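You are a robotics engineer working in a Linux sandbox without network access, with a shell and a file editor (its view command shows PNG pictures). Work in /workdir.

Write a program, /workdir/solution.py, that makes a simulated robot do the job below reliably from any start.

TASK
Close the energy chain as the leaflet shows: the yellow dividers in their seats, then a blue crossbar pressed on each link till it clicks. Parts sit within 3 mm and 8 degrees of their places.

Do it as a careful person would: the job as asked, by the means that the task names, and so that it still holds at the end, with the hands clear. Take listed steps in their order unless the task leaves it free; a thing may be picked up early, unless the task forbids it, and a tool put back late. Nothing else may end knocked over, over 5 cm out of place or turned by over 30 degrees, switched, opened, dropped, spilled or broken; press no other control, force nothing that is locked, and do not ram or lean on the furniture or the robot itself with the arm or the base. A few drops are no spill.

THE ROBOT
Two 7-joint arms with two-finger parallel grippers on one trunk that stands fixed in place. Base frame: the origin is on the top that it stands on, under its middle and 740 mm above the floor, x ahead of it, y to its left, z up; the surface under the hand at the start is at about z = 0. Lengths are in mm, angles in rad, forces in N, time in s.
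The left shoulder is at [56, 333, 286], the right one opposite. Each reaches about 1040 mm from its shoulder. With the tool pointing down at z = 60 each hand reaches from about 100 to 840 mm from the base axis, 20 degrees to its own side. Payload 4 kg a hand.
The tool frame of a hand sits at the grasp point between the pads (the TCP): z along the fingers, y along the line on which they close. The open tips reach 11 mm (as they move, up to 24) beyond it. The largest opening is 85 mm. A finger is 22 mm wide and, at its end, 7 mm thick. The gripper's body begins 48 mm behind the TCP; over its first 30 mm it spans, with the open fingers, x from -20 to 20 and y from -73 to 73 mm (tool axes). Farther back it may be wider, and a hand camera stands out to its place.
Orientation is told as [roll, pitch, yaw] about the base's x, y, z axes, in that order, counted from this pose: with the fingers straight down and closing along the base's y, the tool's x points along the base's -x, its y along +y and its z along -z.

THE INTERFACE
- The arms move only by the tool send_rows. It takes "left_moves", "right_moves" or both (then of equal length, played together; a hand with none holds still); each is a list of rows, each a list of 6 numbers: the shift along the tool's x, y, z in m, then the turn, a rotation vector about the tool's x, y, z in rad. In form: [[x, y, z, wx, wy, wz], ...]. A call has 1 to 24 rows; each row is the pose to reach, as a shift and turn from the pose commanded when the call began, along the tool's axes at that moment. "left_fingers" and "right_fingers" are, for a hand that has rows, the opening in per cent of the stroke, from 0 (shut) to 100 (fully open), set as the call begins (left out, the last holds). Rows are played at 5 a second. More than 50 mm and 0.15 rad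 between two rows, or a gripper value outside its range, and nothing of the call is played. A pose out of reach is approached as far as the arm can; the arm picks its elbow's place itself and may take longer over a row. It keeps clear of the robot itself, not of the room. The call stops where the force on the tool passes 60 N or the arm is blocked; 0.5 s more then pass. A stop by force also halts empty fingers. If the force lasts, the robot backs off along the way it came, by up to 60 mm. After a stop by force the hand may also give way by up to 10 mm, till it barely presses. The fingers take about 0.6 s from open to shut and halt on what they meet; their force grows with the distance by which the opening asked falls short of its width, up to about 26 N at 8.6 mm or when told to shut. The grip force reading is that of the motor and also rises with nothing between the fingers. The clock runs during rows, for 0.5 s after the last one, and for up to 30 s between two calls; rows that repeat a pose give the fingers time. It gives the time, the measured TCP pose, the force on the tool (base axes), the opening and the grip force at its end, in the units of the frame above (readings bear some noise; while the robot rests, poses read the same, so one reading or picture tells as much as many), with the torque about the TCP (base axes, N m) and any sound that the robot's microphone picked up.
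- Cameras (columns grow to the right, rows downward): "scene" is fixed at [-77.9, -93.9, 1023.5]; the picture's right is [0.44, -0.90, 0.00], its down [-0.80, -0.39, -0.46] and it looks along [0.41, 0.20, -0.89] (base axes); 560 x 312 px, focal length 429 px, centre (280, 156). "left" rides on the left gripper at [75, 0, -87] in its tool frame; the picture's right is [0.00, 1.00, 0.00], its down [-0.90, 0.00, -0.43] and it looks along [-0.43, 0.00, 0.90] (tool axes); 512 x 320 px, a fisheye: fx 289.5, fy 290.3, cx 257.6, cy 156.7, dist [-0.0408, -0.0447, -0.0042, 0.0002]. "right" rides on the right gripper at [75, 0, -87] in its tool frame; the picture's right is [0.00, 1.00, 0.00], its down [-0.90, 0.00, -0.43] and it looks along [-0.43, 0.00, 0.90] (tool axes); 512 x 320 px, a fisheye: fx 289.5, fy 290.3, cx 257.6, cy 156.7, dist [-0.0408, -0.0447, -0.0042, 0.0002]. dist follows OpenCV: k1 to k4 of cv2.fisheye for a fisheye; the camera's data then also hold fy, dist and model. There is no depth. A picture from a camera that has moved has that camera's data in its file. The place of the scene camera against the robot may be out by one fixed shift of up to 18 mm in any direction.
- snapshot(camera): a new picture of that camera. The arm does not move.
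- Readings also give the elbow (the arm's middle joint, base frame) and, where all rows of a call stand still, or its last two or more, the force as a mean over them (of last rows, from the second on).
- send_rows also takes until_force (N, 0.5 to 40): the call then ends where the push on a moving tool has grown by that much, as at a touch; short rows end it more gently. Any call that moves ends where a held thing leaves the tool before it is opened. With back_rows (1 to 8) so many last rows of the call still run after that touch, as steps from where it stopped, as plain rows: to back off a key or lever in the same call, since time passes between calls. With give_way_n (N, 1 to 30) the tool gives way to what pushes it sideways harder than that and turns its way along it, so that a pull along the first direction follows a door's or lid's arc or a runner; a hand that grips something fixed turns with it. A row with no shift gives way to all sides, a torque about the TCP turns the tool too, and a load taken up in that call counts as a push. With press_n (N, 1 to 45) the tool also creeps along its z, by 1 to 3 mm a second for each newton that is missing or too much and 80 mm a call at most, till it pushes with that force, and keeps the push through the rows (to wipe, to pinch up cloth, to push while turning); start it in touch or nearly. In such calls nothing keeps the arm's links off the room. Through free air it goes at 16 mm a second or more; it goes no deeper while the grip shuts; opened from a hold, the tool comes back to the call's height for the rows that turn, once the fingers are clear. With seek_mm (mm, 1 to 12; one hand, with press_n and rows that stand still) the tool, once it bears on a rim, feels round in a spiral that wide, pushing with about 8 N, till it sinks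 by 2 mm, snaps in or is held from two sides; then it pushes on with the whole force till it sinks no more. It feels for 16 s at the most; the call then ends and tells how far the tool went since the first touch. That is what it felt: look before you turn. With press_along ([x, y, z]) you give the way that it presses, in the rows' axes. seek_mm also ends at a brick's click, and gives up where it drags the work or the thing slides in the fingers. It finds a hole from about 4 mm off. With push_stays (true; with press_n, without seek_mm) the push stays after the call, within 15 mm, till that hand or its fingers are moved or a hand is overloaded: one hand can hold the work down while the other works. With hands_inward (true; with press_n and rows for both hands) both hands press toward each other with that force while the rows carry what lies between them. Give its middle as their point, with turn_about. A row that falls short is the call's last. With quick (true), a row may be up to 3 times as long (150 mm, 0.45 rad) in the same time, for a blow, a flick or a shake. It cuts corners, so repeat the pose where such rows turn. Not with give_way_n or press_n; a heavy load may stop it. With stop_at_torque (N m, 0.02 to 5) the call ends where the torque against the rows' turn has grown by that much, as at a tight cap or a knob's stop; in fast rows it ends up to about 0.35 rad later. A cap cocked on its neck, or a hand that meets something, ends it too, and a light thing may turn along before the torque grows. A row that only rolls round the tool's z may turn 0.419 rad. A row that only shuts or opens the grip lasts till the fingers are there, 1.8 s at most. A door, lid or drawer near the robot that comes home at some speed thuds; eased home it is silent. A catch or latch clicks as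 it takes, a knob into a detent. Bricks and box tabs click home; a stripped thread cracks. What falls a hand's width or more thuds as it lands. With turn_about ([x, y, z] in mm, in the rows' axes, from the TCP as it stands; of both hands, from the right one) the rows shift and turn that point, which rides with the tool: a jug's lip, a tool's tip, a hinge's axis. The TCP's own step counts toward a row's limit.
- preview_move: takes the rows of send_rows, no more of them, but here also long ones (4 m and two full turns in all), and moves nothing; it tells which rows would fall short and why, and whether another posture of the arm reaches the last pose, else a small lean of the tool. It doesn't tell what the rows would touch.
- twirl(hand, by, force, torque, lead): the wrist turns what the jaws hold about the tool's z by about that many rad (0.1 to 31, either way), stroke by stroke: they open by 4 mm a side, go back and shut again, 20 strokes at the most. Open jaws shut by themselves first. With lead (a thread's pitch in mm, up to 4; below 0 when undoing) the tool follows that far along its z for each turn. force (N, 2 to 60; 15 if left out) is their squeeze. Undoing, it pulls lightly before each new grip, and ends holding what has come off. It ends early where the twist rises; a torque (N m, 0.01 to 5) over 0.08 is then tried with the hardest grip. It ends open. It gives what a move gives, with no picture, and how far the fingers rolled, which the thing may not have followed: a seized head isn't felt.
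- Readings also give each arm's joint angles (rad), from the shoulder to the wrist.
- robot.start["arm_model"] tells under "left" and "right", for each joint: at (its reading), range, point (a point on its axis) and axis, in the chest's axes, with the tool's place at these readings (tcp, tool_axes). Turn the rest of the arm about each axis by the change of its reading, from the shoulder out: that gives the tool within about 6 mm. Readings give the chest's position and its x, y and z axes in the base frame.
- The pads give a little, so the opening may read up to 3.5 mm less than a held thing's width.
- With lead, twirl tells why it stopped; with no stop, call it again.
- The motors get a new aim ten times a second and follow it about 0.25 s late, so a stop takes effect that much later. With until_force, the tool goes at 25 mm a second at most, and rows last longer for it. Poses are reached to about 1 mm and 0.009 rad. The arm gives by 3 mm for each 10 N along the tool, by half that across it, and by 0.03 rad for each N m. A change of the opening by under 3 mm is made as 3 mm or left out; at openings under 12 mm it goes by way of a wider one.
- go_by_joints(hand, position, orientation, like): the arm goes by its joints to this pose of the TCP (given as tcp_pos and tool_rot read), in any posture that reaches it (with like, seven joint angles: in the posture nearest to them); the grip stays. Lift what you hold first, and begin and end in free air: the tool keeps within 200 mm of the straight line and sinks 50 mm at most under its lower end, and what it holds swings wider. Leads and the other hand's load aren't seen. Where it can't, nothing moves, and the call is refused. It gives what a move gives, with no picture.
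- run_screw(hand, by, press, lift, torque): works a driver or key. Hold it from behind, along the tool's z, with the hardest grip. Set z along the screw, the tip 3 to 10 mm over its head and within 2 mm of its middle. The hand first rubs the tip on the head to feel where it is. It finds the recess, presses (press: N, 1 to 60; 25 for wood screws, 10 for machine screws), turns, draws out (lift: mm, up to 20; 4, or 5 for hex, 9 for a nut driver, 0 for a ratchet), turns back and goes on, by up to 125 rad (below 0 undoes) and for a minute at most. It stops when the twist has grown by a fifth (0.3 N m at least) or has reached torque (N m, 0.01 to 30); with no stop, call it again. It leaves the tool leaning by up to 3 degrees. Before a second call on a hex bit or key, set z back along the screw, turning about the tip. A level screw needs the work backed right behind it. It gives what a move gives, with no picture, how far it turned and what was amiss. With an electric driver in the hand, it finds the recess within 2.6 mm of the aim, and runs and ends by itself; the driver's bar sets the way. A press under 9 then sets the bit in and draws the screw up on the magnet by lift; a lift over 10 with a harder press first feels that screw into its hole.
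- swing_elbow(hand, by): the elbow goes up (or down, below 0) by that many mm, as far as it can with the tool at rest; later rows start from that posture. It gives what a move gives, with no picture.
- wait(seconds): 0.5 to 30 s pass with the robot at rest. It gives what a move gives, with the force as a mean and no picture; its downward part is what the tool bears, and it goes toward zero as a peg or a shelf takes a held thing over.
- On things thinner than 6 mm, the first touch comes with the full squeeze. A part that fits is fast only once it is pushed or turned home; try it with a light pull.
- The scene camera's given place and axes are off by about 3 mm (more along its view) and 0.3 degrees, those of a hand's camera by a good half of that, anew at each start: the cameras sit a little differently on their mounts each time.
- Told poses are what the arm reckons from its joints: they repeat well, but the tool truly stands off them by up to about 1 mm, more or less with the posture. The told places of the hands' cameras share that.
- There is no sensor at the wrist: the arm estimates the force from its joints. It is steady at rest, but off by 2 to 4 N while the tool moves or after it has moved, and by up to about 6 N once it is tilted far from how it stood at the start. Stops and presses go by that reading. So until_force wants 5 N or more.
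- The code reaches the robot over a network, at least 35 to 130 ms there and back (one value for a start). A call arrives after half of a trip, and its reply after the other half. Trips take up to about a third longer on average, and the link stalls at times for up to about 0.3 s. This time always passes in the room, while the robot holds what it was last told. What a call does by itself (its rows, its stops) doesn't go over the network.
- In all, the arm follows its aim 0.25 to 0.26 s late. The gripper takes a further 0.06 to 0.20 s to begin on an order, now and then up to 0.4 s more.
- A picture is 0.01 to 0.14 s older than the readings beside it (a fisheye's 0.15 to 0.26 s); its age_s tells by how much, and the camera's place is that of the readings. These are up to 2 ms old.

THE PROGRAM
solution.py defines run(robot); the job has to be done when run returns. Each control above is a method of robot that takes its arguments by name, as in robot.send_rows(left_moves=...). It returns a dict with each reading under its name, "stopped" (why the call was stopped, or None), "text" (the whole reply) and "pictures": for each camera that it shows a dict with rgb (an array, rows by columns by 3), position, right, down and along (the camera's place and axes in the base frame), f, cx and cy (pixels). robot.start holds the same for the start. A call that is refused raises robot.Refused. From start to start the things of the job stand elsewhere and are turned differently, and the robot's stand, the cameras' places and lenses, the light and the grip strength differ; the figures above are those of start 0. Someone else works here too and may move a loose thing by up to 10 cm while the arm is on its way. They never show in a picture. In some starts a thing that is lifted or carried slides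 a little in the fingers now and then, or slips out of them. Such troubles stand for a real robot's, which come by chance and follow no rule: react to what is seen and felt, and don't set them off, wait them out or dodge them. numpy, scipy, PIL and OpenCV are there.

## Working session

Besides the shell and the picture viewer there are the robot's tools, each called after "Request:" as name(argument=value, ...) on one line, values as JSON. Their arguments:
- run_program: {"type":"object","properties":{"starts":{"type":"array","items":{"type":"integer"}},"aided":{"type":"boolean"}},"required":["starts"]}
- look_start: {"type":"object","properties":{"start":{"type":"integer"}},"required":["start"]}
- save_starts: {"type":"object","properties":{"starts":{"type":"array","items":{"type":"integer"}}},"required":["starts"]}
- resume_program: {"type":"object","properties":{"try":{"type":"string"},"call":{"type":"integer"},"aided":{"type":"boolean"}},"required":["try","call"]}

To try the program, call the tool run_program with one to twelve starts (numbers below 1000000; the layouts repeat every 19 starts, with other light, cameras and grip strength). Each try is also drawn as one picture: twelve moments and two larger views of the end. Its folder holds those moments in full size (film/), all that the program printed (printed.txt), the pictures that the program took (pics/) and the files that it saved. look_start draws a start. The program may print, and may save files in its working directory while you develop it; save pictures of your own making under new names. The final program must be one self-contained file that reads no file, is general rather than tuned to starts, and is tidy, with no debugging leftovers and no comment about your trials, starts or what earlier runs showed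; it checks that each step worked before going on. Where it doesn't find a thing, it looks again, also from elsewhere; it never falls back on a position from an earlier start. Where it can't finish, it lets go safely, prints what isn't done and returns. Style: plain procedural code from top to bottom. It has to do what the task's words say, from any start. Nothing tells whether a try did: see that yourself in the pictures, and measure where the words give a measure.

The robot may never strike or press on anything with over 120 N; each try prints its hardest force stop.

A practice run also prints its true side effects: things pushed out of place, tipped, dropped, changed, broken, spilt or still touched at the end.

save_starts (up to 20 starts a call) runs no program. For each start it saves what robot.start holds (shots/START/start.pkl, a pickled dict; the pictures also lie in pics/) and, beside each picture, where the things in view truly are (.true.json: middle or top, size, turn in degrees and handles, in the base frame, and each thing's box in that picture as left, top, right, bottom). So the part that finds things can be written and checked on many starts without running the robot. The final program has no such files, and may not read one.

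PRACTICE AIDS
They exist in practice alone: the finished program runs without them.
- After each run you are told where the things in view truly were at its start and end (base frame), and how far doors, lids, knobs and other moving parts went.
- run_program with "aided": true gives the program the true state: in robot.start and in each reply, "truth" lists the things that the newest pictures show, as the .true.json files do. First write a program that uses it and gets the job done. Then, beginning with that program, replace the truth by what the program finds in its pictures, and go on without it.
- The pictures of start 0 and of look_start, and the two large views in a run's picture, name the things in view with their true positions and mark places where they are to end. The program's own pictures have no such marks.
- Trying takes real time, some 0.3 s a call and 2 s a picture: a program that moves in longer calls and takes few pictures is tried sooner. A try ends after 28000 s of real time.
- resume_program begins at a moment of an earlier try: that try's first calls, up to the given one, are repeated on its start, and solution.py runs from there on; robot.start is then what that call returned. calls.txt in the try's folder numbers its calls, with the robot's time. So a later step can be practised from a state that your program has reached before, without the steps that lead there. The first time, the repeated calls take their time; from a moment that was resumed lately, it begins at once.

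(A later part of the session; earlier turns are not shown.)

```bash
cd /workdir && cat src/c_job.py | head -c 29000
```

```text
# ---------------------------------------------------------------- knowing the table

def view_pose(point, height, yaw, lean=0.44):
    """The pose in which the camera stands at a height over a point; the usual lean makes it look down."""
    pose = np.array([0, 0, 0, 0, lean, yaw], float)
    pose[:3] = np.array([point[0], point[1], height]) - apply(frame(pose), CAMERA)
    return pose


def survey():
    """Pictures of the whole table from above."""
    pics = []
    for hand, other, stations in (('left', 'right', (380, 550, 720)), ('right', 'left', (-230, -70, 90, 250))):
        park(other)
        for y in stations:
            if travel(hand, view_pose((320, y), 400, SIDE[hand] * np.pi / 2), WIDE, lowest=280):
                pics.append(take_picture(hand))
    return pics


def use(hand):
    """Gives the table to one hand. The first time, it looks at the chain from three sides to set its camera by."""
    park(HANDS[1 - HANDS.index(hand)])
    job.hand = hand
    if hand in job.calibrated:
        return
    job.calibrated.add(hand)
    pics = []
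    for turned, height in ((1.5, 180), (0, 220), (-1.5, 180)):
        for y in (0, 70, -70, 140, -140):
            point = apply(chain_frame(), (0, y, 0))
            pose = view_pose(point, height, easy_yaw(hand, np.r_[point, 0, 0, 0]) + turned, 0.3)
            if room(hand, pose[None], hand_balls(WIDE))[0] > 10 and travel(hand, pose, WIDE, lowest=90):
                pics.append(take_picture(hand))
                break
    for _ in range(2):
        job.doubt[hand] = FIRST_DOUBT
        for pic in pics:
            fit_chain(pic)
    log('calibrated', hand, job.beliefs[hand], [getattr(pic, 'agreement', 0) for pic in pics])


def view_costs(hand, point, distance):
    """Poses from which a hand's camera could look at a point, and what speaks against each."""
    poses = np.array([(0, 0, more + distance, 0, lean, yaw) for more in (0, 70, 160)
                      for lean in (-0.6, -0.3, 0, 0.4, 0.7) for yaw in np.arange(12) * np.pi / 6])
    frames = shift(*point) @ frame(poses * (0, 0, 0, 1, 1, 1)) @ frame(poses * (0, 0, 1, 0, 0, 0))
    costs, poses = (poses[:, 2] - distance) / 100, pose_for(hand, frames)
    eyes = apply(frames, CAMERA[None])[:, 0]
    for height in (5, 15, 30):
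        costs += screened(eyes, point + (0, 0, height - MIDDLE['divider'][2]), tall_things() + [(chain_frame(), CHAIN)])
    costs[(room(hand, poses, hand_balls(WIDE)) < 8) | (clutter(poses, hand_balls(WIDE)) < 15)] = np.inf
    return poses, costs + 0.5 * np.abs(poses[:, 4]), (eyes - point) / norm(eyes - point, axis=1, keepdims=True)


def look_at(point, distance, count=3):
    """Pictures of a point from sides that lie well apart."""
    pics, sides = [], []
    options = {hand: view_costs(hand, point, distance) for hand in HANDS}
    for hand in sorted(HANDS, key=lambda hand: np.sort(options[hand][1])[:25].mean() - 0.3 * (hand == job.hand)):
        poses, costs, ways = options[hand]
        for _ in range(count + 4):
            apart = np.min([np.full(len(ways), 0.75)] + [norm(ways - side, axis=1) for side in sides], 0)
            best = np.argmin(costs - 4 * apart + 0.1 * np.abs(poses[:, 5] - hand_pose(hand)[5]))
            if len(pics) == count or np.isinf(costs[best]):
                break
            use(hand)
            costs[best] = np.inf
            if travel(hand, poses[best], WIDE):
                pics.append(take_picture(hand))
                sides.append(ways[best])
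        if len(pics) >= min(count, 2):
            break
    return pics


def parts_near(kind, point, radius):
    return [part for part in job.parts if part.kind == kind and norm((middle_of(part) - point)[:2]) < radius]


def forget(parts):
    job.parts = [old for old in job.parts if not any(old is part for part in parts)]


def note_parts(pic):
    """Lists the parts that stand in a picture; of two views of a part the better one stays."""
    finds = [part for kind in SHAPE for part in standing_parts(pic, kind)]
    for part in finds:
        same = parts_near(part.kind, middle_of(part), 19)
        forget(same)
        job.parts.append(min(same + [part], key=lambda find: find.doubt - 10 * find.sure))
    return finds


def examine(kind, point):
    """Looks at a spot from several sides, and lists anew the parts there, loose or seated."""
    pics = look_at(point, 80)
    forget(parts_near(kind, point, 30))
    for part in lying_parts(pics, kind, point) if len(pics) > 1 else []:
        forget(parts_near(kind, middle_of(part), 15))
        for number in range(6):
            errors = inv(both_ways(seat_frame(kind, number))) @ part.frame
            if (np.abs(pose_of(errors)) < (2.5, 2.5, 2.5, 0.2, 0.2, 0.2)).all(1).any():
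                job.seated.add((kind, number))
                break
        else:
            job.parts.append(part)


def known(kind):
    return sum(part.kind == kind for part in job.parts) + sum(seat[0] == kind for seat in job.seated)


def search(kind, point=None):
    """Looks for a part that isn't on the list: round a point first, then all over the table."""
    wanted = known(kind) + 1
    grid = [(x, y, 11) for x in (-170, 0, 150) for y in (-320, -110, 110, 300)] + [(300, -300, 11), (300, 300, 11)]
    stations = list(apply(chain_frame(), grid))
    if point is not None:
        point = np.r_[point[:2], 11]
        stations = [point] + sorted(stations, key=lambda station: norm(station - point))
    examined = []
    for station in stations:
        solids = lookalikes(kind) + [(part.frame, grown(SHAPE[kind], 7)) for part in job.parts if part.kind == kind]
        spots = [spot for pic in look_at(station, 200) for _, spot, size in spots_of(pic, kind, solids)
                 if 0.25 < size < 2 and norm(spot - station) < 220]
        log('search', kind, station, np.array(spots))
        for spot in sorted(spots, key=lambda spot: norm(spot - station)):
            if all(norm(spot - old) > 35 for old in examined):
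                examined.append(spot)
                examine(kind, spot)
                if known(kind) >= wanted:
                    return True
    return False


def find_again(kind, point):
    """Finds a part that was last known at a point, and is off the list."""
    wanted = known(kind) + 1
    examine(kind, point)
    if known(kind) < wanted and known(kind) < 6:
        search(kind, point)


def sits(pic, kind, number):
    """Whether a picture shows a part in its seat."""
    chain = fit_chain(pic)
    place = seat_frame(kind, number) if chain is None else chain @ frame(SEATS[kind][number])
    job.seated.discard((kind, number))
    part = fit_near(pic, kind, SEATED[kind], place[None], place, (3, 3, 0, 0, 0, 0))
    log('sits', kind, part and (pose_of(inv(place) @ part.frame)[:2], part.misfit, part.cover, part.seen))
    return part is not None and part.misfit < 1.3 and part.cover > 0.8 and norm((part.frame - place)[:3, 3]) < 2.5


# ---------------------------------------------------------------- choosing grips

def make_grips(tips, thickness, costs, seats):
    """Grips for frames of the fingertips in the part's frame: each both ways round, opened wide and narrowly."""
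    grips = np.zeros((len(tips), 2, 2), [('frame', float, (4, 4)), ('thickness', float), ('opening', float),
                                         ('cost', float), ('seats', bool)])
    grips['frame'] = both_ways(tips[:, None] @ shift(z=TIP))[:, :, None]
    grips['thickness'] = np.reshape(thickness, (-1, 1, 1))
    grips['opening'] = grips['thickness'] + (15, 8)
    grips['cost'] = np.reshape(costs, (-1, 1, 1)) + (0, 10)
    grips['seats'] = seats
    return grips.ravel()


def seat_grips(kind):
    """The grips with which a part fits into its seat."""
    tips = frame([(0, 0, GRIP_Z[kind] + 6 * abs(np.sin(lean)), 0, lean, 0) for lean in LEANS])
    return make_grips(tips, THICKNESS[kind], 0, True)


def odd_grips(part, count=700):
    """Grips drawn at random for a part as it lies; the less of it the pads hold, the more they cost."""
    grips, floor = [], apply(part.frame, points_in(SHAPE[part.kind]))[:, 2].min()
    for closing in (turn(), turn(yaw=np.pi / 2), turn(roll=np.pi / 2)):
        boxes = np.sort(apply(inv(closing), SHAPE[part.kind]), 1)
        spots = np.mgrid[-42.25:43, 0:1, -42.25:43].reshape(3, -1).T
        inside = ((spots[:, None] > boxes[:, 0]) & (spots[:, None] < boxes[:, 1]))[..., ::2].all(2)
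        spots, inside = spots[inside.any(1)], inside[inside.any(1)]
        left, right = np.where(inside, boxes[:, 0, 1], 99).min(1), np.where(inside, boxes[:, 1, 1], -99).max(1)
        up = (part.frame @ closing)[2, :3]
        leans = job.dice.uniform(-1.2, 1.2, count)
        axes = turn(pitch=np.arctan2(up[0], up[2]) + leans)
        across, _, along = np.moveaxis(apply(inv(axes), spots), 2, 0)
        x = job.dice.uniform(across.min(1) - 4, across.max(1) + 4)
        off_middle = np.abs(across - x[:, None])
        z = np.where(off_middle < 11, along, -99).max(1) - job.dice.uniform(5, 28, count)
        height = (part.frame @ closing @ axes @ frame(np.c_[x, 0 * x, z, 0 * axes[:, 0, :3]]))[:, 2, 3]
        z += np.maximum(max(floor, 0.7) + 1.5 + 11 * np.abs(np.sin(leans)) - height, 0) / np.cos(leans)
        between = (off_middle < 12.5) & (along > z[:, None] - 1.5)
        low, high = np.where(between, left, 99).min(1), np.where(between, right, -99).max(1)
        area = np.sum((off_middle < 11) & (along > z[:, None]) & (left == low[:, None]) & (right == high[:, None]), 1)
        good = (area > 20) & (high - low < 50)
        tips = closing @ axes @ frame(np.c_[x, (low + high) / 2, z, 0 * axes[:, 0, :3]])
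        grips.append(make_grips(tips[good], (high - low)[good], 15 + 2000 / area[good], False))
    return np.concatenate(grips)


def slant_costs(frames, openings):
    """What speaks against hand frames wherever on the table they are: how they lean, and how low they come."""
    tilt, roll = np.arccos(np.clip(frames[:, 2, 2], -1, 1)), np.abs(frames[:, 2, 1])
    costs = 20 * tilt + 40 * np.maximum(tilt - 0.6, 0) + 40 * roll + 3 * (frames[:, 2, 0] > 0.05)
    costs[(tilt > 1.3) | (roll > 0.6)] = np.inf
    left = np.flatnonzero(np.isfinite(costs))
    balls = hand_balls(openings[left])
    lowest = (apply(frames[left], balls[..., :3])[..., 2] - balls[..., 3]).min(1, initial=99)
    costs[left] += np.where(lowest < 1, np.inf, 3 * np.maximum(4 - lowest, 0))
    return costs


def stance_costs(hand, frames, openings):
    """What speaks against each of these hand frames for taking a part or setting it down."""
    openings = np.broadcast_to(openings, len(frames))
    costs = slant_costs(frames, openings)
    left = np.flatnonzero(np.isfinite(costs))
    if not len(left):
        return costs
    poses, balls = pose_for(hand, frames[left]), hand_balls(openings[left])
    space = np.minimum(room(hand, poses, balls), room(hand, backed(poses, HOVER), balls))
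    crowd = np.min([clutter(backed(poses, distance), balls) for distance in (0, 12, 28)], 0)
    costs[left] += (np.maximum(15 - space, 0) + 4 * np.maximum(4 - crowd, 0)
                    + 2 * np.abs(poses[:, 5] - easy_yaw(hand, poses)))
    barred = (space < 0) | (crowd < 0.3)
    for other, pose in job.out_of_reach:
        barred |= (other == hand) & (np.abs(poses - pose) < (8, 8, 8, 0.1, 0.1, 0.2)).all(1)
    costs[left[barred]] = np.inf
    return costs


def taking_costs(kind, places, grips):
    """The cost of taking a part, by hand, place and grip. The camera has to see it from above first."""
    costs = np.array([stance_costs(hand, (places[:, None] @ grips['frame']).reshape(-1, 4, 4),
                                   np.tile(grips['opening'], len(places))) for hand in HANDS])
    eyes = apply(places[:, None] @ grips['frame'], CAMERA[None])[:, :, 0] + (0, 0, HOVER)
    blind = [screened(row, apply(place, MIDDLE[kind]), tall_things()) for row, place in zip(eyes, places)]
    return costs.reshape(2, len(places), -1) + grips['cost'] + 40 * np.array(blind)


def seating_costs(kind, number, grips):
    """The cost of setting a part into its seat, by hand and grip."""
    frames = (both_ways(seat_frame(kind, number))[:, None] @ grips['frame']).reshape(-1, 4, 4)
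    opening = THICKNESS[kind] + LET_GO[True]
    return np.array([stance_costs(hand, frames, opening).reshape(2, -1).min(0) for hand in HANDS])


def choose_part(kind, numbers):
    """The part for the first of these seats, chosen so that the rest can reach their seats too."""
    parts = [part for part in job.parts if part.kind == kind]
    grips = seat_grips(kind)
    taking = taking_costs(kind, np.array([part.frame for part in parts]), grips)
    seating = np.array([seating_costs(kind, number, grips) for number in numbers])
    costs = np.minimum((seating[:, :, None] + taking).min((1, 3)), np.minimum(taking.min((0, 2)), 300) + 150)
    for index, part in enumerate(parts):
        x, y, _ = np.abs(apply(inv(chain_frame()), middle_of(part)))
        costs[:, index] += (20 * max(y - 345, 0) + 100 * part.misfit) * (not part.sure)
        costs[0, index] += norm(middle_of(part) - hand_pose(job.hand)[:3]) / 200 - 5000
        costs[0, index] += 300 * job.failures.count(id(part)) - 1000 * (x < 65 and y < 200)
    return parts[linear_sum_assignment(costs)[1][0]]


def table_places(kind, number):
    """Free places beside the chain, by way of resting, and the cost of going on from each to a seat."""
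    spots = [shift(x, y) for x in (-165, -115, 115, 165) for y in range(-280, 211, 70)]
    spots = [spot for spot in chain_frame() @ spots
             if all(box_distance(apply(inv(part.frame), spot[:3, 3]), SHAPE[part.kind]) > SIZE[kind] + 15
                    for part in job.parts)]
    spots = (np.reshape(spots, (-1, 1, 4, 4)) @ turn(yaw=np.arange(8) * np.pi / 4)).reshape(-1, 4, 4)
    grips = seat_grips(kind)[::2]
    onward = (taking_costs(kind, spots, grips) + seating_costs(kind, number, grips)[:, None]).min((0, 2))
    far = norm((spots - seat_frame(kind, number))[:, :2, 3], axis=1) / 20
    return [(spots @ lying, far + 150 * steps + (np.minimum(onward, 150) if steps < 1 else 100))
            for height, roll, pitch, steps in RESTS[kind]
            for lying in both_ways(frame([0, 0, height, roll, pitch, 0]))[:1 + bool(steps)]]


def choose_grip(part, number):
    """The hand and the grip that take a part to its seat, or else to a better place on the table."""
    kind, grips = part.kind, seat_grips(part.kind)
    costs = taking_costs(kind, part.frame[None], grips)[:, 0] + seating_costs(kind, number, grips)
    if costs.min() > 150:
        grips = np.r_[grips, odd_grips(part)]
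        taking = taking_costs(kind, part.frame[None], grips)[:, 0]
        costs = np.pad(costs, ((0, 0), (0, len(grips) - costs.shape[1])), constant_values=np.inf)
        for places, onward in table_places(kind, number):
            openings = grips['thickness'] + LET_GO[False]
            hopes = taking + slant_costs(places[0] @ grips['frame'], openings)
            for row, hand in enumerate(HANDS):
                for index in np.argsort(hopes[row])[:24:4]:
                    if np.isfinite(hopes[row, index]):
                        setting = stance_costs(hand, places @ grips['frame'][index], openings[index])
                        costs[row, index] = min(costs[row, index], 60 + taking[row, index] + (setting + onward).min())
    costs[HANDS.index(job.hand)] -= 10
    row, index = np.unravel_index(costs.argmin(), costs.shape)
    log('grip', kind, pose_of(part.frame), HANDS[row], pose_of(grips['frame'][index]), grips[index][['thickness', 'opening', 'cost']], costs.min())
    return (HANDS[row], grips[index]) if np.isfinite(costs.min()) else (None, None)


# ---------------------------------------------------------------- handling the parts

def holding(grip):
    width = job.now[job.hand + '_gripper_width']
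    return max(1.2, grip['thickness'] - 3.5) < width < grip['thickness'] + 2.5


def go_over(pose, opening=None):
    """Brings the hand above a pose to which it can then go down; notes the pose if it can't."""
    hand, over = job.hand, backed(pose, HOVER)
    if norm(over[:2] - hand_pose(hand)[:2]) < 15 and np.abs(over - hand_pose(hand))[3:].sum() < 0.3:
        return move(hand, over, opening=opening)
    if travel(hand, over, opening, then=[line(over, pose)]):
        return True
    job.out_of_reach.append((hand, pose))
    return False


def look_again(part):
    """A closer view of a part from where the hand stands; None if it isn't as it was thought to be."""
    kind, middle, pic = part.kind, middle_of(part), take_picture(job.hand)
    forget([part])
    if part.sure:
        seen, _ = coverage(kind, SHAPE[kind], part.frame, [pic])
        find = fit_near(pic, kind, SHAPE[kind], part.frame[None], shift(*middle), (3, 3, 0, 0, 0, 0.05))
        finds = [find] if find is not None and find.misfit < 0.9 and find.cover > 0.8 else []
        finds = [part] if seen < 0.5 else finds
    else:
        finds = [find for find in note_parts(pic) if find.kind == kind and norm(middle_of(find) - middle) < 19]
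    log('close look', kind, part.sure, [(pose_of(f.frame) - pose_of(part.frame), f.misfit, f.cover, f.seen) for f in finds])
    if not finds:
        return None
    forget(parts_near(kind, middle_of(finds[0]), 12))
    part.frame = min(both_ways(finds[0].frame), key=lambda place: angle_between(place, part.frame))
    part.misfit, part.doubt = finds[0].misfit, finds[0].doubt
    job.parts.append(part)
    return part


def take(part, grip):
    """Looks at a part from close by, grips it and lifts it. Gives its frame in the hand, or None."""
    hand, kind = job.hand, part.kind
    pose = pose_for(hand, part.frame @ grip['frame'])
    for _ in range(3):
        if not go_over(pose, grip['opening']):
            return None
        if look_again(part) is None:
            find_again(kind, middle_of(part))
            return None
        aimed, pose = pose, pose_for(hand, part.frame @ grip['frame'])
        if np.isinf(stance_costs(hand, frame(pose[None]), grip['opening'])[0]):
            return None
        if norm(pose[:2] - aimed[:2]) < 6 and abs(wrap(pose[5] - aimed[5])) < 0.25:
            break
    move(hand, backed(pose, 25))
    move(hand, pose, 8, until_force=8)
    arrived = norm(hand_pose(hand)[:3] - pose[:3]) < 2.5
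    if arrived:
        set_fingers(hand, 0)
    forget([part])
    if not (arrived and holding(grip)):
        log('MISSED', arrived, hand_pose(hand) - pose)
        job.out_of_reach.append((hand, pose))
        set_fingers(hand, grip['opening'])
        move(hand, backed(pose, HOVER))
        find_again(kind, middle_of(part))
        return None
    miss = pose_of(inv(frame(hand_pose(hand))) @ frame(pose))
    move(hand, backed(pose, HOVER), 15)
    return frame(miss * (1, 0, 1, 0, 1, 0)) @ inv(grip['frame'])


def see_in_hand(pic, kind, held):
    """A part's frame in the hand, put right for how it has slid between the pads."""
    tips = pic.hand_frame @ shift(z=-TIP)
    slides = [(x, 0, z, 0, pitch, 0) for x in (0, -5, 5) for z in (0, -5) for pitch in (0, -0.2, 0.2)]
    starts = tips @ frame(slides) @ shift(z=TIP) @ held
    part = fit_near(pic, kind, SHAPE[kind], starts[:1], tips, (1, 0.3, 1, 0, 0.02, 0))
    if part is not None and (part.misfit > 0.6 or part.cover < 0.8):
        part = fit_near(pic, kind, SHAPE[kind], starts, tips, (3, 0.3, 3, 0, 0.1, 0))
    log('in hand', kind, part and (pose_of(inv(tips) @ part.frame @ inv(held) @ shift(z=-TIP)), part.misfit, part.cover, part.seen))
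    return held if part is None or part.misfit > 0.6 or part.cover < 0.8 else inv(pic.hand_frame) @ part.frame


def set_down(kind, grip, held, place, into_seat):
    """Carries a held part over a place, looks, and lowers it by touch. Tells whether it stands there."""
    hand, on_chain = job.hand, inv(chain_frame()) @ place
    pose = pose_for(hand, place @ inv(held))
    if not go_over(pose):
        return False
    for attempt in range(3):
        move(hand, backed(pose, GAP), 15)
        if not holding(grip):
            return False
        pic = take_picture(hand)
        chain = fit_chain(pic) if into_seat else None
        held[:] = see_in_hand(pic, kind, held)
        aimed, pose = pose, pose_for(hand, (chain_frame() if chain is None else chain) @ on_chain @ inv(held))
        if np.isinf(stance_costs(hand, frame(pose[None]), grip['thickness'])[0]):
            break
        move(hand, backed(pose, GAP - 4), 15)
        move(hand, backed(pose, -3), 3, until_force=8)
        log('short', hand_pose(hand)[2] - pose[2], hand_pose(hand)[:2] - pose[:2])
        if into_seat and hand_pose(hand)[2] - pose[2] > 2 and holding(grip):
            push(hand, 14, seek_mm=3 + attempt)
            log('SEEK short', hand_pose(hand)[2] - pose[2], hand_pose(hand)[:2] - pose[:2])
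        if hand_pose(hand)[2] - pose[2] < (3.5 if into_seat else 7):
            return holding(grip)
    job.out_of_reach += [(hand, aimed), (hand, pose)]
    move(hand, backed(pose, HOVER), 15)
    return False


def carry(part, grip, held, number):
    """Sets a held part into its seat, or else on the table. Gives the place, and whether it is the seat."""
    kind = part.kind
    points = apply(held, points_in(SHAPE[kind], 12))
    job.load = np.c_[points, np.ones(len(points))]
    for into_seat in (True, False)[not grip['seats']:]:
        options = [(both_ways(seat_frame(kind, number)), np.zeros(2))] if into_seat else table_places(kind, number)
        places, onward = (np.concatenate(column) for column in zip(*options))
        for _ in range(2 if into_seat else 8):
            costs = stance_costs(job.hand, places @ inv(held), grip['thickness'] + LET_GO[into_seat]) + onward
            if np.isinf(costs.min()) or not holding(grip):
                break
            log('place', into_seat, pose_of(places[costs.argmin()]), costs.min())
            if set_down(kind, grip, held, places[costs.argmin()], into_seat):
                return places[costs.argmin()], into_seat
    if holding(grip):
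        back = pose_for(job.hand, part.frame @ inv(held))
        if travel(job.hand, backed(back, HOVER)):
            move(job.hand, backed(back, -3), 6, until_force=8)
    return None, False


def bring(part, hand, grip, number):
    """Moves a part on toward its seat, and sees where it has come to rest."""
    kind = part.kind
    use(hand)
    held = take(part, grip)
    if held is None:
        return
    job.clicks = 0
    place, in_seat = carry(part, grip, held, number)
    job.load = np.zeros((0, 4))
    pose = hand_pose(hand)
    log('LOST' if not holding(grip) else 'release', kind, pose)
    set_fingers(hand, grip['opening'] if place is None else grip['thickness'] + LET_GO[in_seat])
    move(hand, backed(pose, HOVER), 15)
    if in_seat and sits(take_picture(hand), kind, number):
        job.seated.add((kind, number))
    elif place is not None:
        find_again(kind, apply(place, MIDDLE[kind]))
    else:
        search(kind, pose)


def press_home(kind, number):
    """Presses on a seated part with the shut fingertips. Tells whether it is down, and a crossbar has clicked."""
    top = seat_frame(kind, number) @ shift(z=SHAPE[kind][..., 2].max())
    for x, force in ((0, PRESS[kind]), (0, 1.35 * PRESS[kind]), (30, PRESS[kind]), (-30, PRESS[kind])):
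        frames = np.array([end @ turn(pitch=lean) @ shift(11 * np.sign(-lean), 0, TIP)
                           for end in both_ways(top @ shift(x)) for lean in LEANS])
        for _ in range(6):
            costs = np.array([stance_costs(hand, shift(z=5) @ frames, 0) + 100 * (hand != job.hand) for hand in HANDS])
            costs += [15 * angle_between(option, frame(hand_pose(job.hand))) for option in frames]
            row, index = np.unravel_index(costs.argmin(), costs.shape)
            if np.isinf(costs.min()):
                return False
            use(HANDS[row])
            pose = pose_for(job.hand, frames[index])
            if go_over(raised(pose, 5), 0):
                break
        else:
            return False
        move(job.hand, raised(pose, 8))
        push(job.hand, force)
        proud = hand_pose(job.hand)[2] - pose[2]
        log('pressed', kind, proud, job.clicks)
        move(job.hand, raised(pose, HOVER))
        if abs(proud) > 2.5:
            return False
        if kind == 'divider' or job.clicks:
            return True
    return False


def fill(kind, number):
    """Brings a part into a seat and presses it home."""
    for _ in range(25):
        if (kind, number) in job.seated:
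            if press_home(kind, number):
                return True
            job.seated.discard((kind, number))
            find_again(kind, apply(seat_frame(kind, number), MIDDLE[kind]))
        elif any(part.kind == kind for part in job.parts):
            part = choose_part(kind, [number] + [n for n in range(6) if n != number and (kind, n) not in job.seated])
            hand, grip = choose_grip(part, number)
            if hand is None:
                job.failures.append(id(part))
            else:
                bring(part, hand, grip, number)
        elif not search(kind):
            break
    return False
```

```bash
cd /workdir && cat src/d_run.py src/dbg.py src/t_drop.py mk.sh ev.py sum.sh lib.py; ls tries 2>/dev/null | tail -20; ls
```

```text
def run(robot):
    job.robot, job.now, job.hand, job.clicks = robot, robot.start, 'right', 0
    job.leaflets, job.parts, job.out_of_reach, job.failures = [], [], [], []
    job.seated, job.calibrated, job.load = set(), set(), np.zeros((0, 4))
    job.dice = np.random.default_rng(0)
    believe((320, 0, 0, 0))

    pics = survey()
    if not find_chain(pics):
        print('Not done: the chain was not found.')
        return
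    job.leaflets = find_leaflets(pics)
    for pic in pics:
        pic.eye = eye_of(pic)
        note_parts(pic)
    log('chain', job.beliefs, [pose_of(l)[[0, 1, 5]] for l in job.leaflets])
    log(*['\n%s %s m%.2f c%.2f' % (p.kind, pose_of(p.frame)[[0, 1, 5]], p.misfit, p.cover) for p in job.parts])

    for kind in SEATS:
        for number in range(6):
            if not fill(kind, number):
                print(f'Not done: {kind} {number + 1} and all that follows it.')
                return
    move(job.hand, raised(hand_pose(job.hand), 80))
    print('Done')


# ---- development wrapper
import pickle as _pickle, time as _time
import warnings; warnings.simplefilter("ignore")
np.set_printoptions(suppress=True, precision=2, linewidth=200, legacy='1.25')
_log = open('log.txt', 'w', buffering=1)
def _short(x):
    if isinstance(x, (float, np.floating)): return round(float(x), 2)
    if isinstance(x, (list, tuple)): return [_short(y) for y in x]
    return x
def log(*a):
    print(*[str(_short(x)).replace('array', '') for x in a], file=_log)
_shots = []
_prepare = prepare
def prepare(shot, hand, hand_frame, opening):
    _pickle.dump(((shot, hand, hand_frame, opening), {k: v for k, v in vars(job).items() if k not in ('robot', 'now', 'grips')}), open('shot%03d.pkl' % len(_shots), 'wb'))
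    log('   [shot %d]' % len(_shots), hand, 'call', _Spy.calls, 'cpu', _time.process_time())
    _shots.append(0)
    return _prepare(shot, hand, hand_frame, opening)
class _Spy:
    calls = 0
    def __init__(self, robot):
        self._r, self.start, self.Refused = robot, robot.start, robot.Refused
    def __getattr__(self, name):
        def call(**k):
            r = getattr(self._r, name)(**k)
            _Spy.calls += 1
            h = 'left' if 'left_moves' in k or k.get('hand') == 'left' else 'right'
            if name == 'preview_move':
                if 'fall short' in r['text']:
                    log('   preview', h, r['text'][:400])
            elif name != 'snapshot':
                t = r['text']
                snd = [l.split('; the commanded')[0].replace('the force on the tool changed by as much as was asked','touch') for l in t.split('\n') if not l.startswith(('left', 'right', 'chest', 't:'))]
                log('   #%d %s %s t=%.1f n=%d' % (_Spy.calls, name[:4], h[0], r['t'], len(k.get(h + '_moves', []))), {a[-7:]: b if not isinstance(b, float) else round(b) for a, b in k.items() if 'moves' not in a and 'along' not in a} or '',
                    np.array(r[h + '_tcp_pos']), np.round(r[h + '_tool_rot'], 3).tolist(), 'F', np.array(r[h + '_wrist_force']), 'w', r[h + '_gripper_width'], r[h + '_grip_force'], 'STOP' if r['stopped'] else '', snd or '')
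            return r
        return call
_run = run
def run(robot):
    _run(_Spy(robot))


# ---- practice harness: lets parts fall near the chain
_set_down = set_down
_dropped = {'divider': 0, 'crossbar': 0}
_last = [None]
def set_down(kind, grip, held, place, into_seat):
    rng = _last[0] = _last[0] or np.random.default_rng(int(abs(job.beliefs['right'][0]) * 1e6) % 100000)
    done = sum(s[0] == kind for s in job.seated)
    if into_seat and _dropped[kind] <= done and done in DROPS[kind]:
        _dropped[kind] = done + 1
        for _ in range(10):
            y = apply(inv(chain_frame()), place[:3, 3])[1]
            spot = apply(chain_frame(), (rng.uniform(-62, 62), np.clip(y + rng.uniform(-70, 70), -185, 185), rng.uniform(108, 125)))
            pose = pose_for(job.hand, frame([*spot, rng.uniform(-.2, .2), rng.uniform(-.3, .3), rng.uniform(-3.14, 3.14)]))
            if travel(job.hand, pose):
                a = rng.uniform(0, 6.28)
                log('DROP', kind, apply(inv(chain_frame()), spot))
                follow(job.hand, line(pose, pose + (30 * np.cos(a), 30 * np.sin(a), 0, 0, 0, 0), 12), grip['thickness'] + 25)
                set_fingers(job.hand, 0)
                return False
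    return _set_down(kind, grip, held, place, into_seat)
DROPS = {'divider': (0, 1, 2, 3, 4, 5), 'crossbar': (0, 1, 2, 3, 4, 5)}
_fill = fill
def fill(kind, number):
    ok = _fill(kind, number)
    log('FILLED' if ok else 'FAILED', kind, number, job.now['t'])
    return ok
cd /workdir; cat src/a_head.py src/a_parts.py src/b_move.py src/c_job.py src/d_run.py src/dbg.py $1 > solution.py; python3 -m pyflakes solution.py 2>/dev/null | head; python3 -c "import ast;ast.parse(open('solution.py').read())"
import sys,re
# compact event list
last=None;n=0;shot=0
pat=sys.argv[2] if len(sys.argv)>2 else 'DROP|lying|grip|MISSED|LOST|FILLED|FAILED|place False|search'
for l in open(f'/workdir/runs/{sys.argv[1]}/log.txt'):
    m=re.match(r'   \[shot (\d+)',l)
    if m: shot=m.group(1)
    if re.match(r' *('+pat+')',l):
        l=re.sub(r'[\[\](),]',' ',l); l=re.sub(r'(\d)\.(\d)\d*(?= |$)',lambda m:m.group(0),l); l=re.sub(r'(\d\d)\.\d*',r'\1',l); l=re.sub(r'-?\b0\. ','0 ',l); l=' '.join(l.split()).replace('divider','D').replace('crossbar','C')
        if l.startswith('search'): l=l[:22]
        if l==last: n+=1; continue
        if n: print('   x',n+1)
        print(shot,l[:150]); last=l;n=0
if n: print('   x',n+1)
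# sh sum.sh RUN [pattern]
grep -v '^   [#\[]' /workdir/runs/$1/log.txt | grep -Ev "^(divider|crossbar) |^(short|sits|pressed|release|place True|in hand|close look|calibrated|chain|grip)${2}" | cut -c1-210
import pickle,sys,time,glob,os,json
def log(*a): print(*a)
for f in ('a_head','a_parts','b_move','c_job'): exec(open(f'/workdir/src/{f}.py').read())
from PIL import Image
import warnings; warnings.simplefilter('ignore')
np.set_printoptions(suppress=True,precision=2,linewidth=200,legacy='1.25')
def corners(boxes):
    pick = np.array(list(itertools.product((False, True), repeat=3)))
    return np.where(pick, boxes[:, None, 1], boxes[:, None, 0]).reshape(-1, 3)
def load(run,n):
    d=glob.glob(f'/workdir/runs/{run}')[0]
    t,state=pickle.load(open(f'{d}/shot{n:03d}.pkl','rb'))
    if 'seated' not in state: job.seated=set()
    vars(job).update(state)
    p=prepare(*t); p.rgb=t[0]['rgb']; return p
def canvas(p,box=(0,0,512,320),s=1):
    im=cv2.resize(p.rgb[box[1]:box[3],box[0]:box[2]],None,fx=s,fy=s,interpolation=cv2.INTER_CUBIC)
    def px(q): return ((np.asarray(q)-box[:2]+0.5)*s-0.5)
    return im,px
def around(p,point,r=50,s=3):
    u=np.clip(project(p,np.asarray(point,float)),r,(512-r,320-r)).astype(int)
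    return canvas(p,(u[0]-r,u[1]-r,u[0]+r,u[1]+r),s)
def dots(im,q,c=(255,0,255),r=1):
    for u in q:
        if np.isfinite(u).all() and np.abs(u).max()<5000: cv2.circle(im,tuple(np.round(u*16).astype(int).tolist()),int(r*16),c,-1,cv2.LINE_AA,4)
def wire(im,px,p,kind,F,c=(255,0,0)):
    for b in SHAPE[kind]:
        C=apply(F,corners(b[None])); q=px(project(p,C))
        for i in range(8):
            for k in (1,2,4):
                if not i&k: cv2.line(im,tuple(np.round(q[i]*16).astype(int).tolist()),tuple(np.round(q[i|k]*16).astype(int).tolist()),c,1,cv2.LINE_AA,4)
def tag(im,t): cv2.putText(im,str(t),(3,14),0,0.5,(255,0,255),1,cv2.LINE_AA); return im
def sheet(ims,cols=3,out='v/a.png'):
    ims=list(ims)
    while len(ims)%cols: ims.append(ims[0]*0)
    Image.fromarray(np.vstack([np.hstack(ims[k:k+cols]) for k in range(0,len(ims),cols)])).save('/workdir/'+out)
if __name__=='__main__':
    sheet([tag(canvas(load(sys.argv[1],int(n)))[0],n) for n in sys.argv[2:]])
base.py
calib.pkl
calib.py
col.py
d4
ev.py
geo.py
lay.py
lib.py
mk.sh
mont.py
old
partfit.py
pics
runs
shots
show6.py
solution.py
src
start0
stats.py
sum.sh
t.py
t2.py
t3.py
t4.py
t5.py
t_vis.py
v
```

Request:
run_program(starts=[6,7,8,10,11,12])

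```text
start 6: the program ran to its end; ended at 415 s after 317 calls; force stops 0; side effects: none; picture: runs/013_start6/film.png
truly, at the start (base frame, mm): chain divider middle [220.0, 106.0, 15.0], turned 27.0 degrees; chain divider middle [443.0, 27.0, 15.0], turned -38.0 degrees; chain divider middle [421.0, 242.0, 15.0], turned 18.0 degrees; chain divider middle [406.0, -95.0, 15.0], turned 34.0 degrees; chain divider middle [182.0, 240.0, 15.0], turned 140.0 degrees; chain divider middle [187.0, -37.0, 15.0], turned -108.0 degrees; crossbar middle [152.0, 108.0, 8.0], turned -52.0 degrees; crossbar middle [442.0, 85.0, 8.0], turned 118.0 degrees; crossbar middle [476.0, 198.0, 8.0], turned -30.0 degrees; crossbar middle [432.0, 366.0, 8.0], turned 74.0 degrees; crossbar middle [391.0, -167.0, 8.0], turned -165.0 degrees; crossbar middle [142.0, -95.0, 8.0], turned -124.0 degrees; energy chain leaflet middle [629.0, 105.0, 133.0], turned -90.0 degrees; cone dish middle [510.0, 526.0, 11.0], turned -90.0 degrees; cone dish middle [375.0, 526.0, 11.0], turned -90.0 degrees; tension spring middle [380.0, -255.0, 12.0], turned -90.0 degrees
truly, at the end (base frame, mm): chain divider middle [323.0, 132.0, 28.0], turned 90.0 degrees; chain divider middle [323.0, 23.0, 28.0], turned -90.0 degrees; chain divider middle [297.0, 243.0, 28.0], turned 90.0 degrees; chain divider middle [297.0, 23.0, 28.0], turned 90.0 degrees; chain divider middle [323.0, 243.0, 28.0], turned -90.0 degrees; chain divider middle [297.0, 133.0, 28.0], turned -90.0 degrees; crossbar middle [310.0, 23.0, 43.0], turned -90.0 degrees; crossbar middle [310.0, 78.0, 43.0], turned 90.0 degrees; crossbar middle [310.0, 133.0, 43.0], turned 90.0 degrees; crossbar middle [310.0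, 187.0, 43.0], turned 90.0 degrees; crossbar middle [310.0, -32.0, 43.0], turned -90.0 degrees; crossbar middle [310.0, 243.0, 43.0], turned -90.0 degrees; spacer bush middle [310.0, -255.0, 8.0], turned -90.0 degrees; spacer bush middle [255.0, -255.0, 8.0], turned -90.0 degrees; tension spring middle [380.0, -255.0, 12.0], turned -90.0 degrees; steel tension disc middle [403.0, -409.0, 38.0], turned -90.0 degrees
Done

start 7: the program ran to its end; ended at 382 s after 285 calls; force stops 0; side effects: none; picture: runs/013_start7/film.png
truly, at the start (base frame, mm): chain divider middle [92.0, 685.0, 15.0], turned 0.0 degrees; chain divider middle [124.0, 438.0, 15.0], turned 62.0 degrees; chain divider middle [303.0, 719.0, 15.0], turned 149.0 degrees; chain divider middle [325.0, 199.0, 15.0], turned 108.0 degrees; chain divider middle [114.0, 611.0, 15.0], turned -67.0 degrees; chain divider middle [164.0, 149.0, 15.0], turned -38.0 degrees; crossbar middle [530.0, 714.0, 8.0], turned 77.0 degrees; crossbar middle [416.0, 684.0, 8.0], turned 68.0 degrees; crossbar middle [446.0, 525.0, 8.0], turned -74.0 degrees; crossbar middle [167.0, 529.0, 8.0], turned 109.0 degrees; crossbar middle [483.0, 183.0, 8.0], turned 32.0 degrees; crossbar middle [455.0, 430.0, 8.0], turned 114.0 degrees; steel tension disc middle [403.0, -59.0, 38.0], turned -90.0 degrees; brass tension disc middle [467.0, -59.0, 38.0], turned -90.0 degrees; steel tension disc middle [403.0, -123.0, 38.0], turned -90.0 degrees; tension spring middle [380.0, 40.0, 12.0], turned -90.0 degrees
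truly, at the end (base frame, mm): chain divider middle [323.0, 372.0, 28.0], turned -90.0 degrees; chain divider middle [297.0, 482.0, 28.0], turned 90.0 degrees; chain divider middle [297.0, 592.0, 28.0], turned -90.0 degrees; chain divider middle [323.0, 592.0, 28.0], turned -90.0 degrees; chain divider middle [323.0, 483.0, 28.0], turned -90.0 degrees; chain divider middle [297.0, 372.0, 28.0], turned 90.0 degrees; crossbar middle [310.0, 317.0, 43.0], turned -90.0 degrees; crossbar middle [310.0, 537.0, 43.0], turned 90.0 degrees; crossbar middle [310.0, 427.0, 43.0], turned -90.0 degrees; crossbar middle [310.0, 482.0, 43.0], turned 90.0 degrees; crossbar middle [310.0, 372.0, 43.0], turned 90.0 degrees; crossbar middle [310.0, 592.0, 43.0], turned 90.0 degrees; spacer bush middle [310.0, 95.0, 8.0], turned -90.0 degrees; spacer bush middle [255.0, 95.0, 8.0], turned -90.0 degrees; tension spring middle [380.0, 95.0, 12.0], turned -90.0 degrees; tension spring middle [435.0, 95.0, 12.0], turned -90.0 degrees
Done

start 8: the program ran to its end; ended at 410 s after 305 calls; force stops 0; side effects: none; picture: runs/013_start8/film.png
truly, at the start (base frame, mm): chain divider middle [325.0, 316.0, 15.0], turned 138.0 degrees; chain divider middle [345.0, 21.0, 15.0], turned 143.0 degrees; chain divider middle [328.0, 397.0, 15.0], turned 86.0 degrees; chain divider middle [290.0, 192.0, 15.0], turned -101.0 degrees; chain divider middle [276.0, 385.0, 15.0], turned -173.0 degrees; chain divider middle [49.0, -85.0, 15.0], turned -22.0 degrees; crossbar middle [94.0, 158.0, 8.0], turned 116.0 degrees; crossbar middle [54.0, 237.0, 8.0], turned 127.0 degrees; crossbar middle [180.0, 419.0, 8.0], turned 96.0 degrees; crossbar middle [347.0, 129.0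, 8.0], turned -78.0 degrees; crossbar middle [356.0, 72.0, 8.0], turned -72.0 degrees; crossbar middle [348.0, -122.0, 8.0], turned 136.0 degrees; energy chain leaflet middle [528.0, 155.0, 133.0], turned -89.0 degrees; cone dish middle [410.0, 576.0, 11.0], turned -90.0 degrees; thumb nut middle [375.0, 683.0, 10.0], turned -90.0 degrees; thumb nut middle [375.0, 743.0, 10.0], turned -90.0 degrees
truly, at the end (base frame, mm): chain divider middle [223.0, 293.0, 28.0], turned 90.0 degrees; chain divider middle [197.0, 293.0, 28.0], turned 90.0 degrees; chain divider middle [197.0, 72.0, 28.0], turned 90.0 degrees; chain divider middle [223.0, 73.0, 28.0], turned -90.0 degrees; chain divider middle [223.0, 182.0, 28.0], turned 90.0 degrees; chain divider middle [197.0, 182.0, 28.0], turned -90.0 degrees; crossbar middle [210.0, 292.0, 43.0], turned 90.0 degrees; crossbar middle [210.0, 182.0, 43.0], turned -90.0 degrees; crossbar middle [210.0, 237.0, 43.0], turned 90.0 degrees; crossbar middle [210.0, 128.0, 43.0], turned -90.0 degrees; crossbar middle [210.0, 73.0, 43.0], turned -90.0 degrees; crossbar middle [210.0, 18.0, 43.0], turned -90.0 degrees; spacer bush middle [210.0, -205.0, 8.0], turned -90.0 degrees; thread tension leaflet middle [529.0, -455.0, 133.0], turned -90.0 degrees; spacer bush middle [155.0, -205.0, 8.0], turned -90.0 degrees; tension spring middle [280.0, -205.0, 12.0], turned -90.0 degrees
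Done

start 10: the program ran to its end; ended at 1665 s after 825 calls; force stops 0; side effects: none; picture: runs/013_start10/film.png
truly, at the start (base frame, mm): chain divider middle [176.0, 41.0, 15.0], turned 96.0 degrees; chain divider middle [196.0, -39.0, 15.0], turned 94.0 degrees; chain divider middle [229.0, 96.0, 15.0], turned 34.0 degrees; chain divider middle [429.0, 140.0, 15.0], turned -126.0 degrees; chain divider middle [217.0, 383.0, 15.0], turned -67.0 degrees; chain divider middle [535.0, -189.0, 15.0], turned -110.0 degrees; crossbar middle [170.0, 206.0, 8.0], turned 151.0 degrees; crossbar middle [346.0, 359.0, 8.0], turned 27.0 degrees; crossbar middle [467.0, 350.0, 8.0], turned -44.0 degrees; crossbar middle [466.0, -110.0, 8.0], turned 138.0 degrees; crossbar middle [461.0, 61.0, 8.0], turned -87.0 degrees; crossbar middle [438.0, 219.0, 8.0], turned 30.0 degrees; cone dish middle [510.0, 526.0, 11.0], turned -90.0 degrees; cone dish middle [375.0, 526.0, 11.0], turned -90.0 degrees; thumb nut middle [475.0, 633.0, 10.0], turned -90.0 degrees; tension spring middle [380.0, -255.0, 12.0], turned -90.0 degrees
truly, at the end (base frame, mm): chain divider middle [424.0, 105.0, 15.0], turned 135.0 degrees; chain divider middle [196.0, -39.0, 15.0], turned 94.0 degrees; chain divider middle [305.0, 271.0, 20.0], turned 90.0 degrees; chain divider middle [305.0, 243.0, 23.0], turned -90.0 degrees; chain divider middle [535.0, -189.0, 15.0], turned -110.0 degrees; crossbar middle [170.0, 206.0, 8.0], turned 151.0 degrees; crossbar middle [346.0, 359.0, 8.0], turned 27.0 degrees; crossbar middle [467.0, 350.0, 8.0], turned -44.0 degrees; crossbar middle [466.0, -110.0, 8.0], turned 138.0 degrees; crossbar middle [461.0, 61.0,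 8.0], turned -87.0 degrees; crossbar middle [449.0, 151.0, 8.0], turned 29.0 degrees; energy chain leaflet middle [629.0, 121.0, 133.0], turned -89.0 degrees; steel tension disc middle [403.0, -409.0, 38.0], turned -90.0 degrees; steel tension disc middle [403.0, -473.0, 38.0], turned -90.0 degrees; brass tension disc middle [467.0, -409.0, 38.0], turned -90.0 degrees; brass tension disc middle [467.0, -473.0, 38.0], turned -90.0 degrees
Not done: divider 2 and all that follows it.

start 11: the program ran to its end; ended at 557 s after 415 calls; force stops 0; side effects: none; picture: runs/013_start11/film.png
truly, at the start (base frame, mm): chain divider middle [199.0, 348.0, 15.0], turned -15.0 degrees; chain divider middle [151.0, -64.0, 15.0], turned 170.0 degrees; chain divider middle [184.0, 451.0, 15.0], turned -19.0 degrees; chain divider middle [419.0, 82.0, 15.0], turned -133.0 degrees; chain divider middle [508.0, 534.0, 15.0], turned 53.0 degrees; chain divider middle [215.0, 94.0, 15.0], turned -79.0 degrees; crossbar middle [460.0, 320.0, 8.0], turned 167.0 degrees; crossbar middle [414.0, 422.0, 8.0], turned 164.0 degrees; crossbar middle [126.0, 466.0, 8.0], turned -154.0 degrees; crossbar middle [467.0, 176.0, 8.0], turned -96.0 degrees; crossbar middle [182.0, 194.0, 8.0], turned -14.0 degrees; crossbar middle [269.0, -52.0, 8.0], turned -117.0 degrees; tension spring middle [380.0, -105.0, 12.0], turned -90.0 degrees; tension spring middle [435.0, -105.0, 12.0], turned -90.0 degrees; spacer bush middle [310.0, -105.0, 8.0], turned -90.0 degrees; cone dish middle [510.0, 676.0, 11.0], turned -90.0 degrees
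truly, at the end (base frame, mm): chain divider middle [323.0, 282.0, 28.0], turned 90.0 degrees; chain divider middle [323.0, 393.0, 28.0], turned 90.0 degrees; chain divider middle [297.0, 392.0, 28.0], turned 90.0 degrees; chain divider middle [293.0, 123.0, 22.0], turned -178.0 degrees; chain divider middle [323.0, 172.0, 28.0], turned -90.0 degrees; chain divider middle [297.0, 282.0, 28.0], turned -90.0 degrees; crossbar middle [460.0, 320.0, 8.0], turned 167.0 degrees; crossbar middle [414.0, 422.0, 8.0], turned 164.0 degrees; crossbar middle [126.0, 466.0, 8.0], turned -154.0 degrees; crossbar middle [467.0, 176.0, 8.0], turned -96.0 degrees; crossbar middle [182.0, 194.0, 8.0], turned -14.0 degrees; crossbar middle [269.0, -52.0, 8.0], turned -117.0 degrees; spacer bush middle [310.0, -105.0, 8.0], turned -90.0 degrees; spacer bush middle [255.0, -105.0, 8.0], turned -90.0 degrees; tension spring middle [380.0, -105.0, 12.0], turned -90.0 degrees; tension spring middle [435.0, -105.0, 12.0], turned -90.0 degrees
Not done: divider 6 and all that follows it.

start 12: the program ran to its end; ended at 503 s after 349 calls; force stops 0; side effects: none; picture: runs/013_start12/film.png
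truly, at the start (base frame, mm): chain divider middle [454.0, 317.0, 15.0], turned -65.0 degrees; chain divider middle [233.0, -126.0, 15.0], turned -94.0 degrees; chain divider middle [238.0, 431.0, 15.0], turned -8.0 degrees; chain divider middle [164.0, 122.0, 15.0], turned -15.0 degrees; chain divider middle [160.0, 451.0, 15.0], turned -79.0 degrees; chain divider middle [180.0, -43.0, 15.0], turned -125.0 degrees; crossbar middle [351.0, 468.0, 8.0], turned -29.0 degrees; crossbar middle [497.0, 401.0, 8.0], turned -150.0 degrees; crossbar middle [403.0, 207.0, 8.0], turned 91.0 degrees; crossbar middle [52.0, 212.0, 8.0], turned -76.0 degrees; crossbar middle [411.0, -47.0, 8.0], turned -157.0 degrees; crossbar middle [99.0, 78.0, 8.0], turned 48.0 degrees; energy chain leaflet middle [572.0, 52.0, 133.0], turned -88.0 degrees; cone dish middle [325.0, 576.0, 11.0], turned -90.0 degrees; cone dish middle [460.0, 576.0, 11.0], turned -90.0 degrees; thumb nut middle [425.0, 683.0, 10.0], turned -90.0 degrees
truly, at the end (base frame, mm): chain divider middle [273.0, 72.0, 28.0], turned -90.0 degrees; chain divider middle [247.0, 72.0, 28.0], turned -90.0 degrees; chain divider middle [273.0, 182.0, 28.0], turned -90.0 degrees; chain divider middle [273.0, 292.0, 28.0], turned -90.0 degrees; chain divider middle [245.0, 285.0, 26.0], turned 145.0 degrees; chain divider middle [247.0, 183.0, 28.0], turned -90.0 degrees; crossbar middle [260.0, 73.0, 43.0], turned -90.0 degrees; crossbar middle [260.0, 18.0, 43.0], turned -90.0 degrees; crossbar middle [260.0, 183.0, 43.0], turned -90.0 degrees; crossbar middle [260.0, 293.0, 43.0], turned -90.0 degrees; crossbar middle [260.0, 128.0, 43.0], turned 90.0 degrees; crossbar middle [260.0, 238.0, 43.0], turned -90.0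 degrees; spacer bush middle [260.0, -205.0, 8.0], turned -90.0 degrees; spacer bush middle [205.0, -205.0, 8.0], turned -90.0 degrees; tension spring middle [330.0, -205.0, 12.0], turned -90.0 degrees; steel tension disc middle [353.0, -423.0, 38.0], turned -90.0 degrees
Done
```

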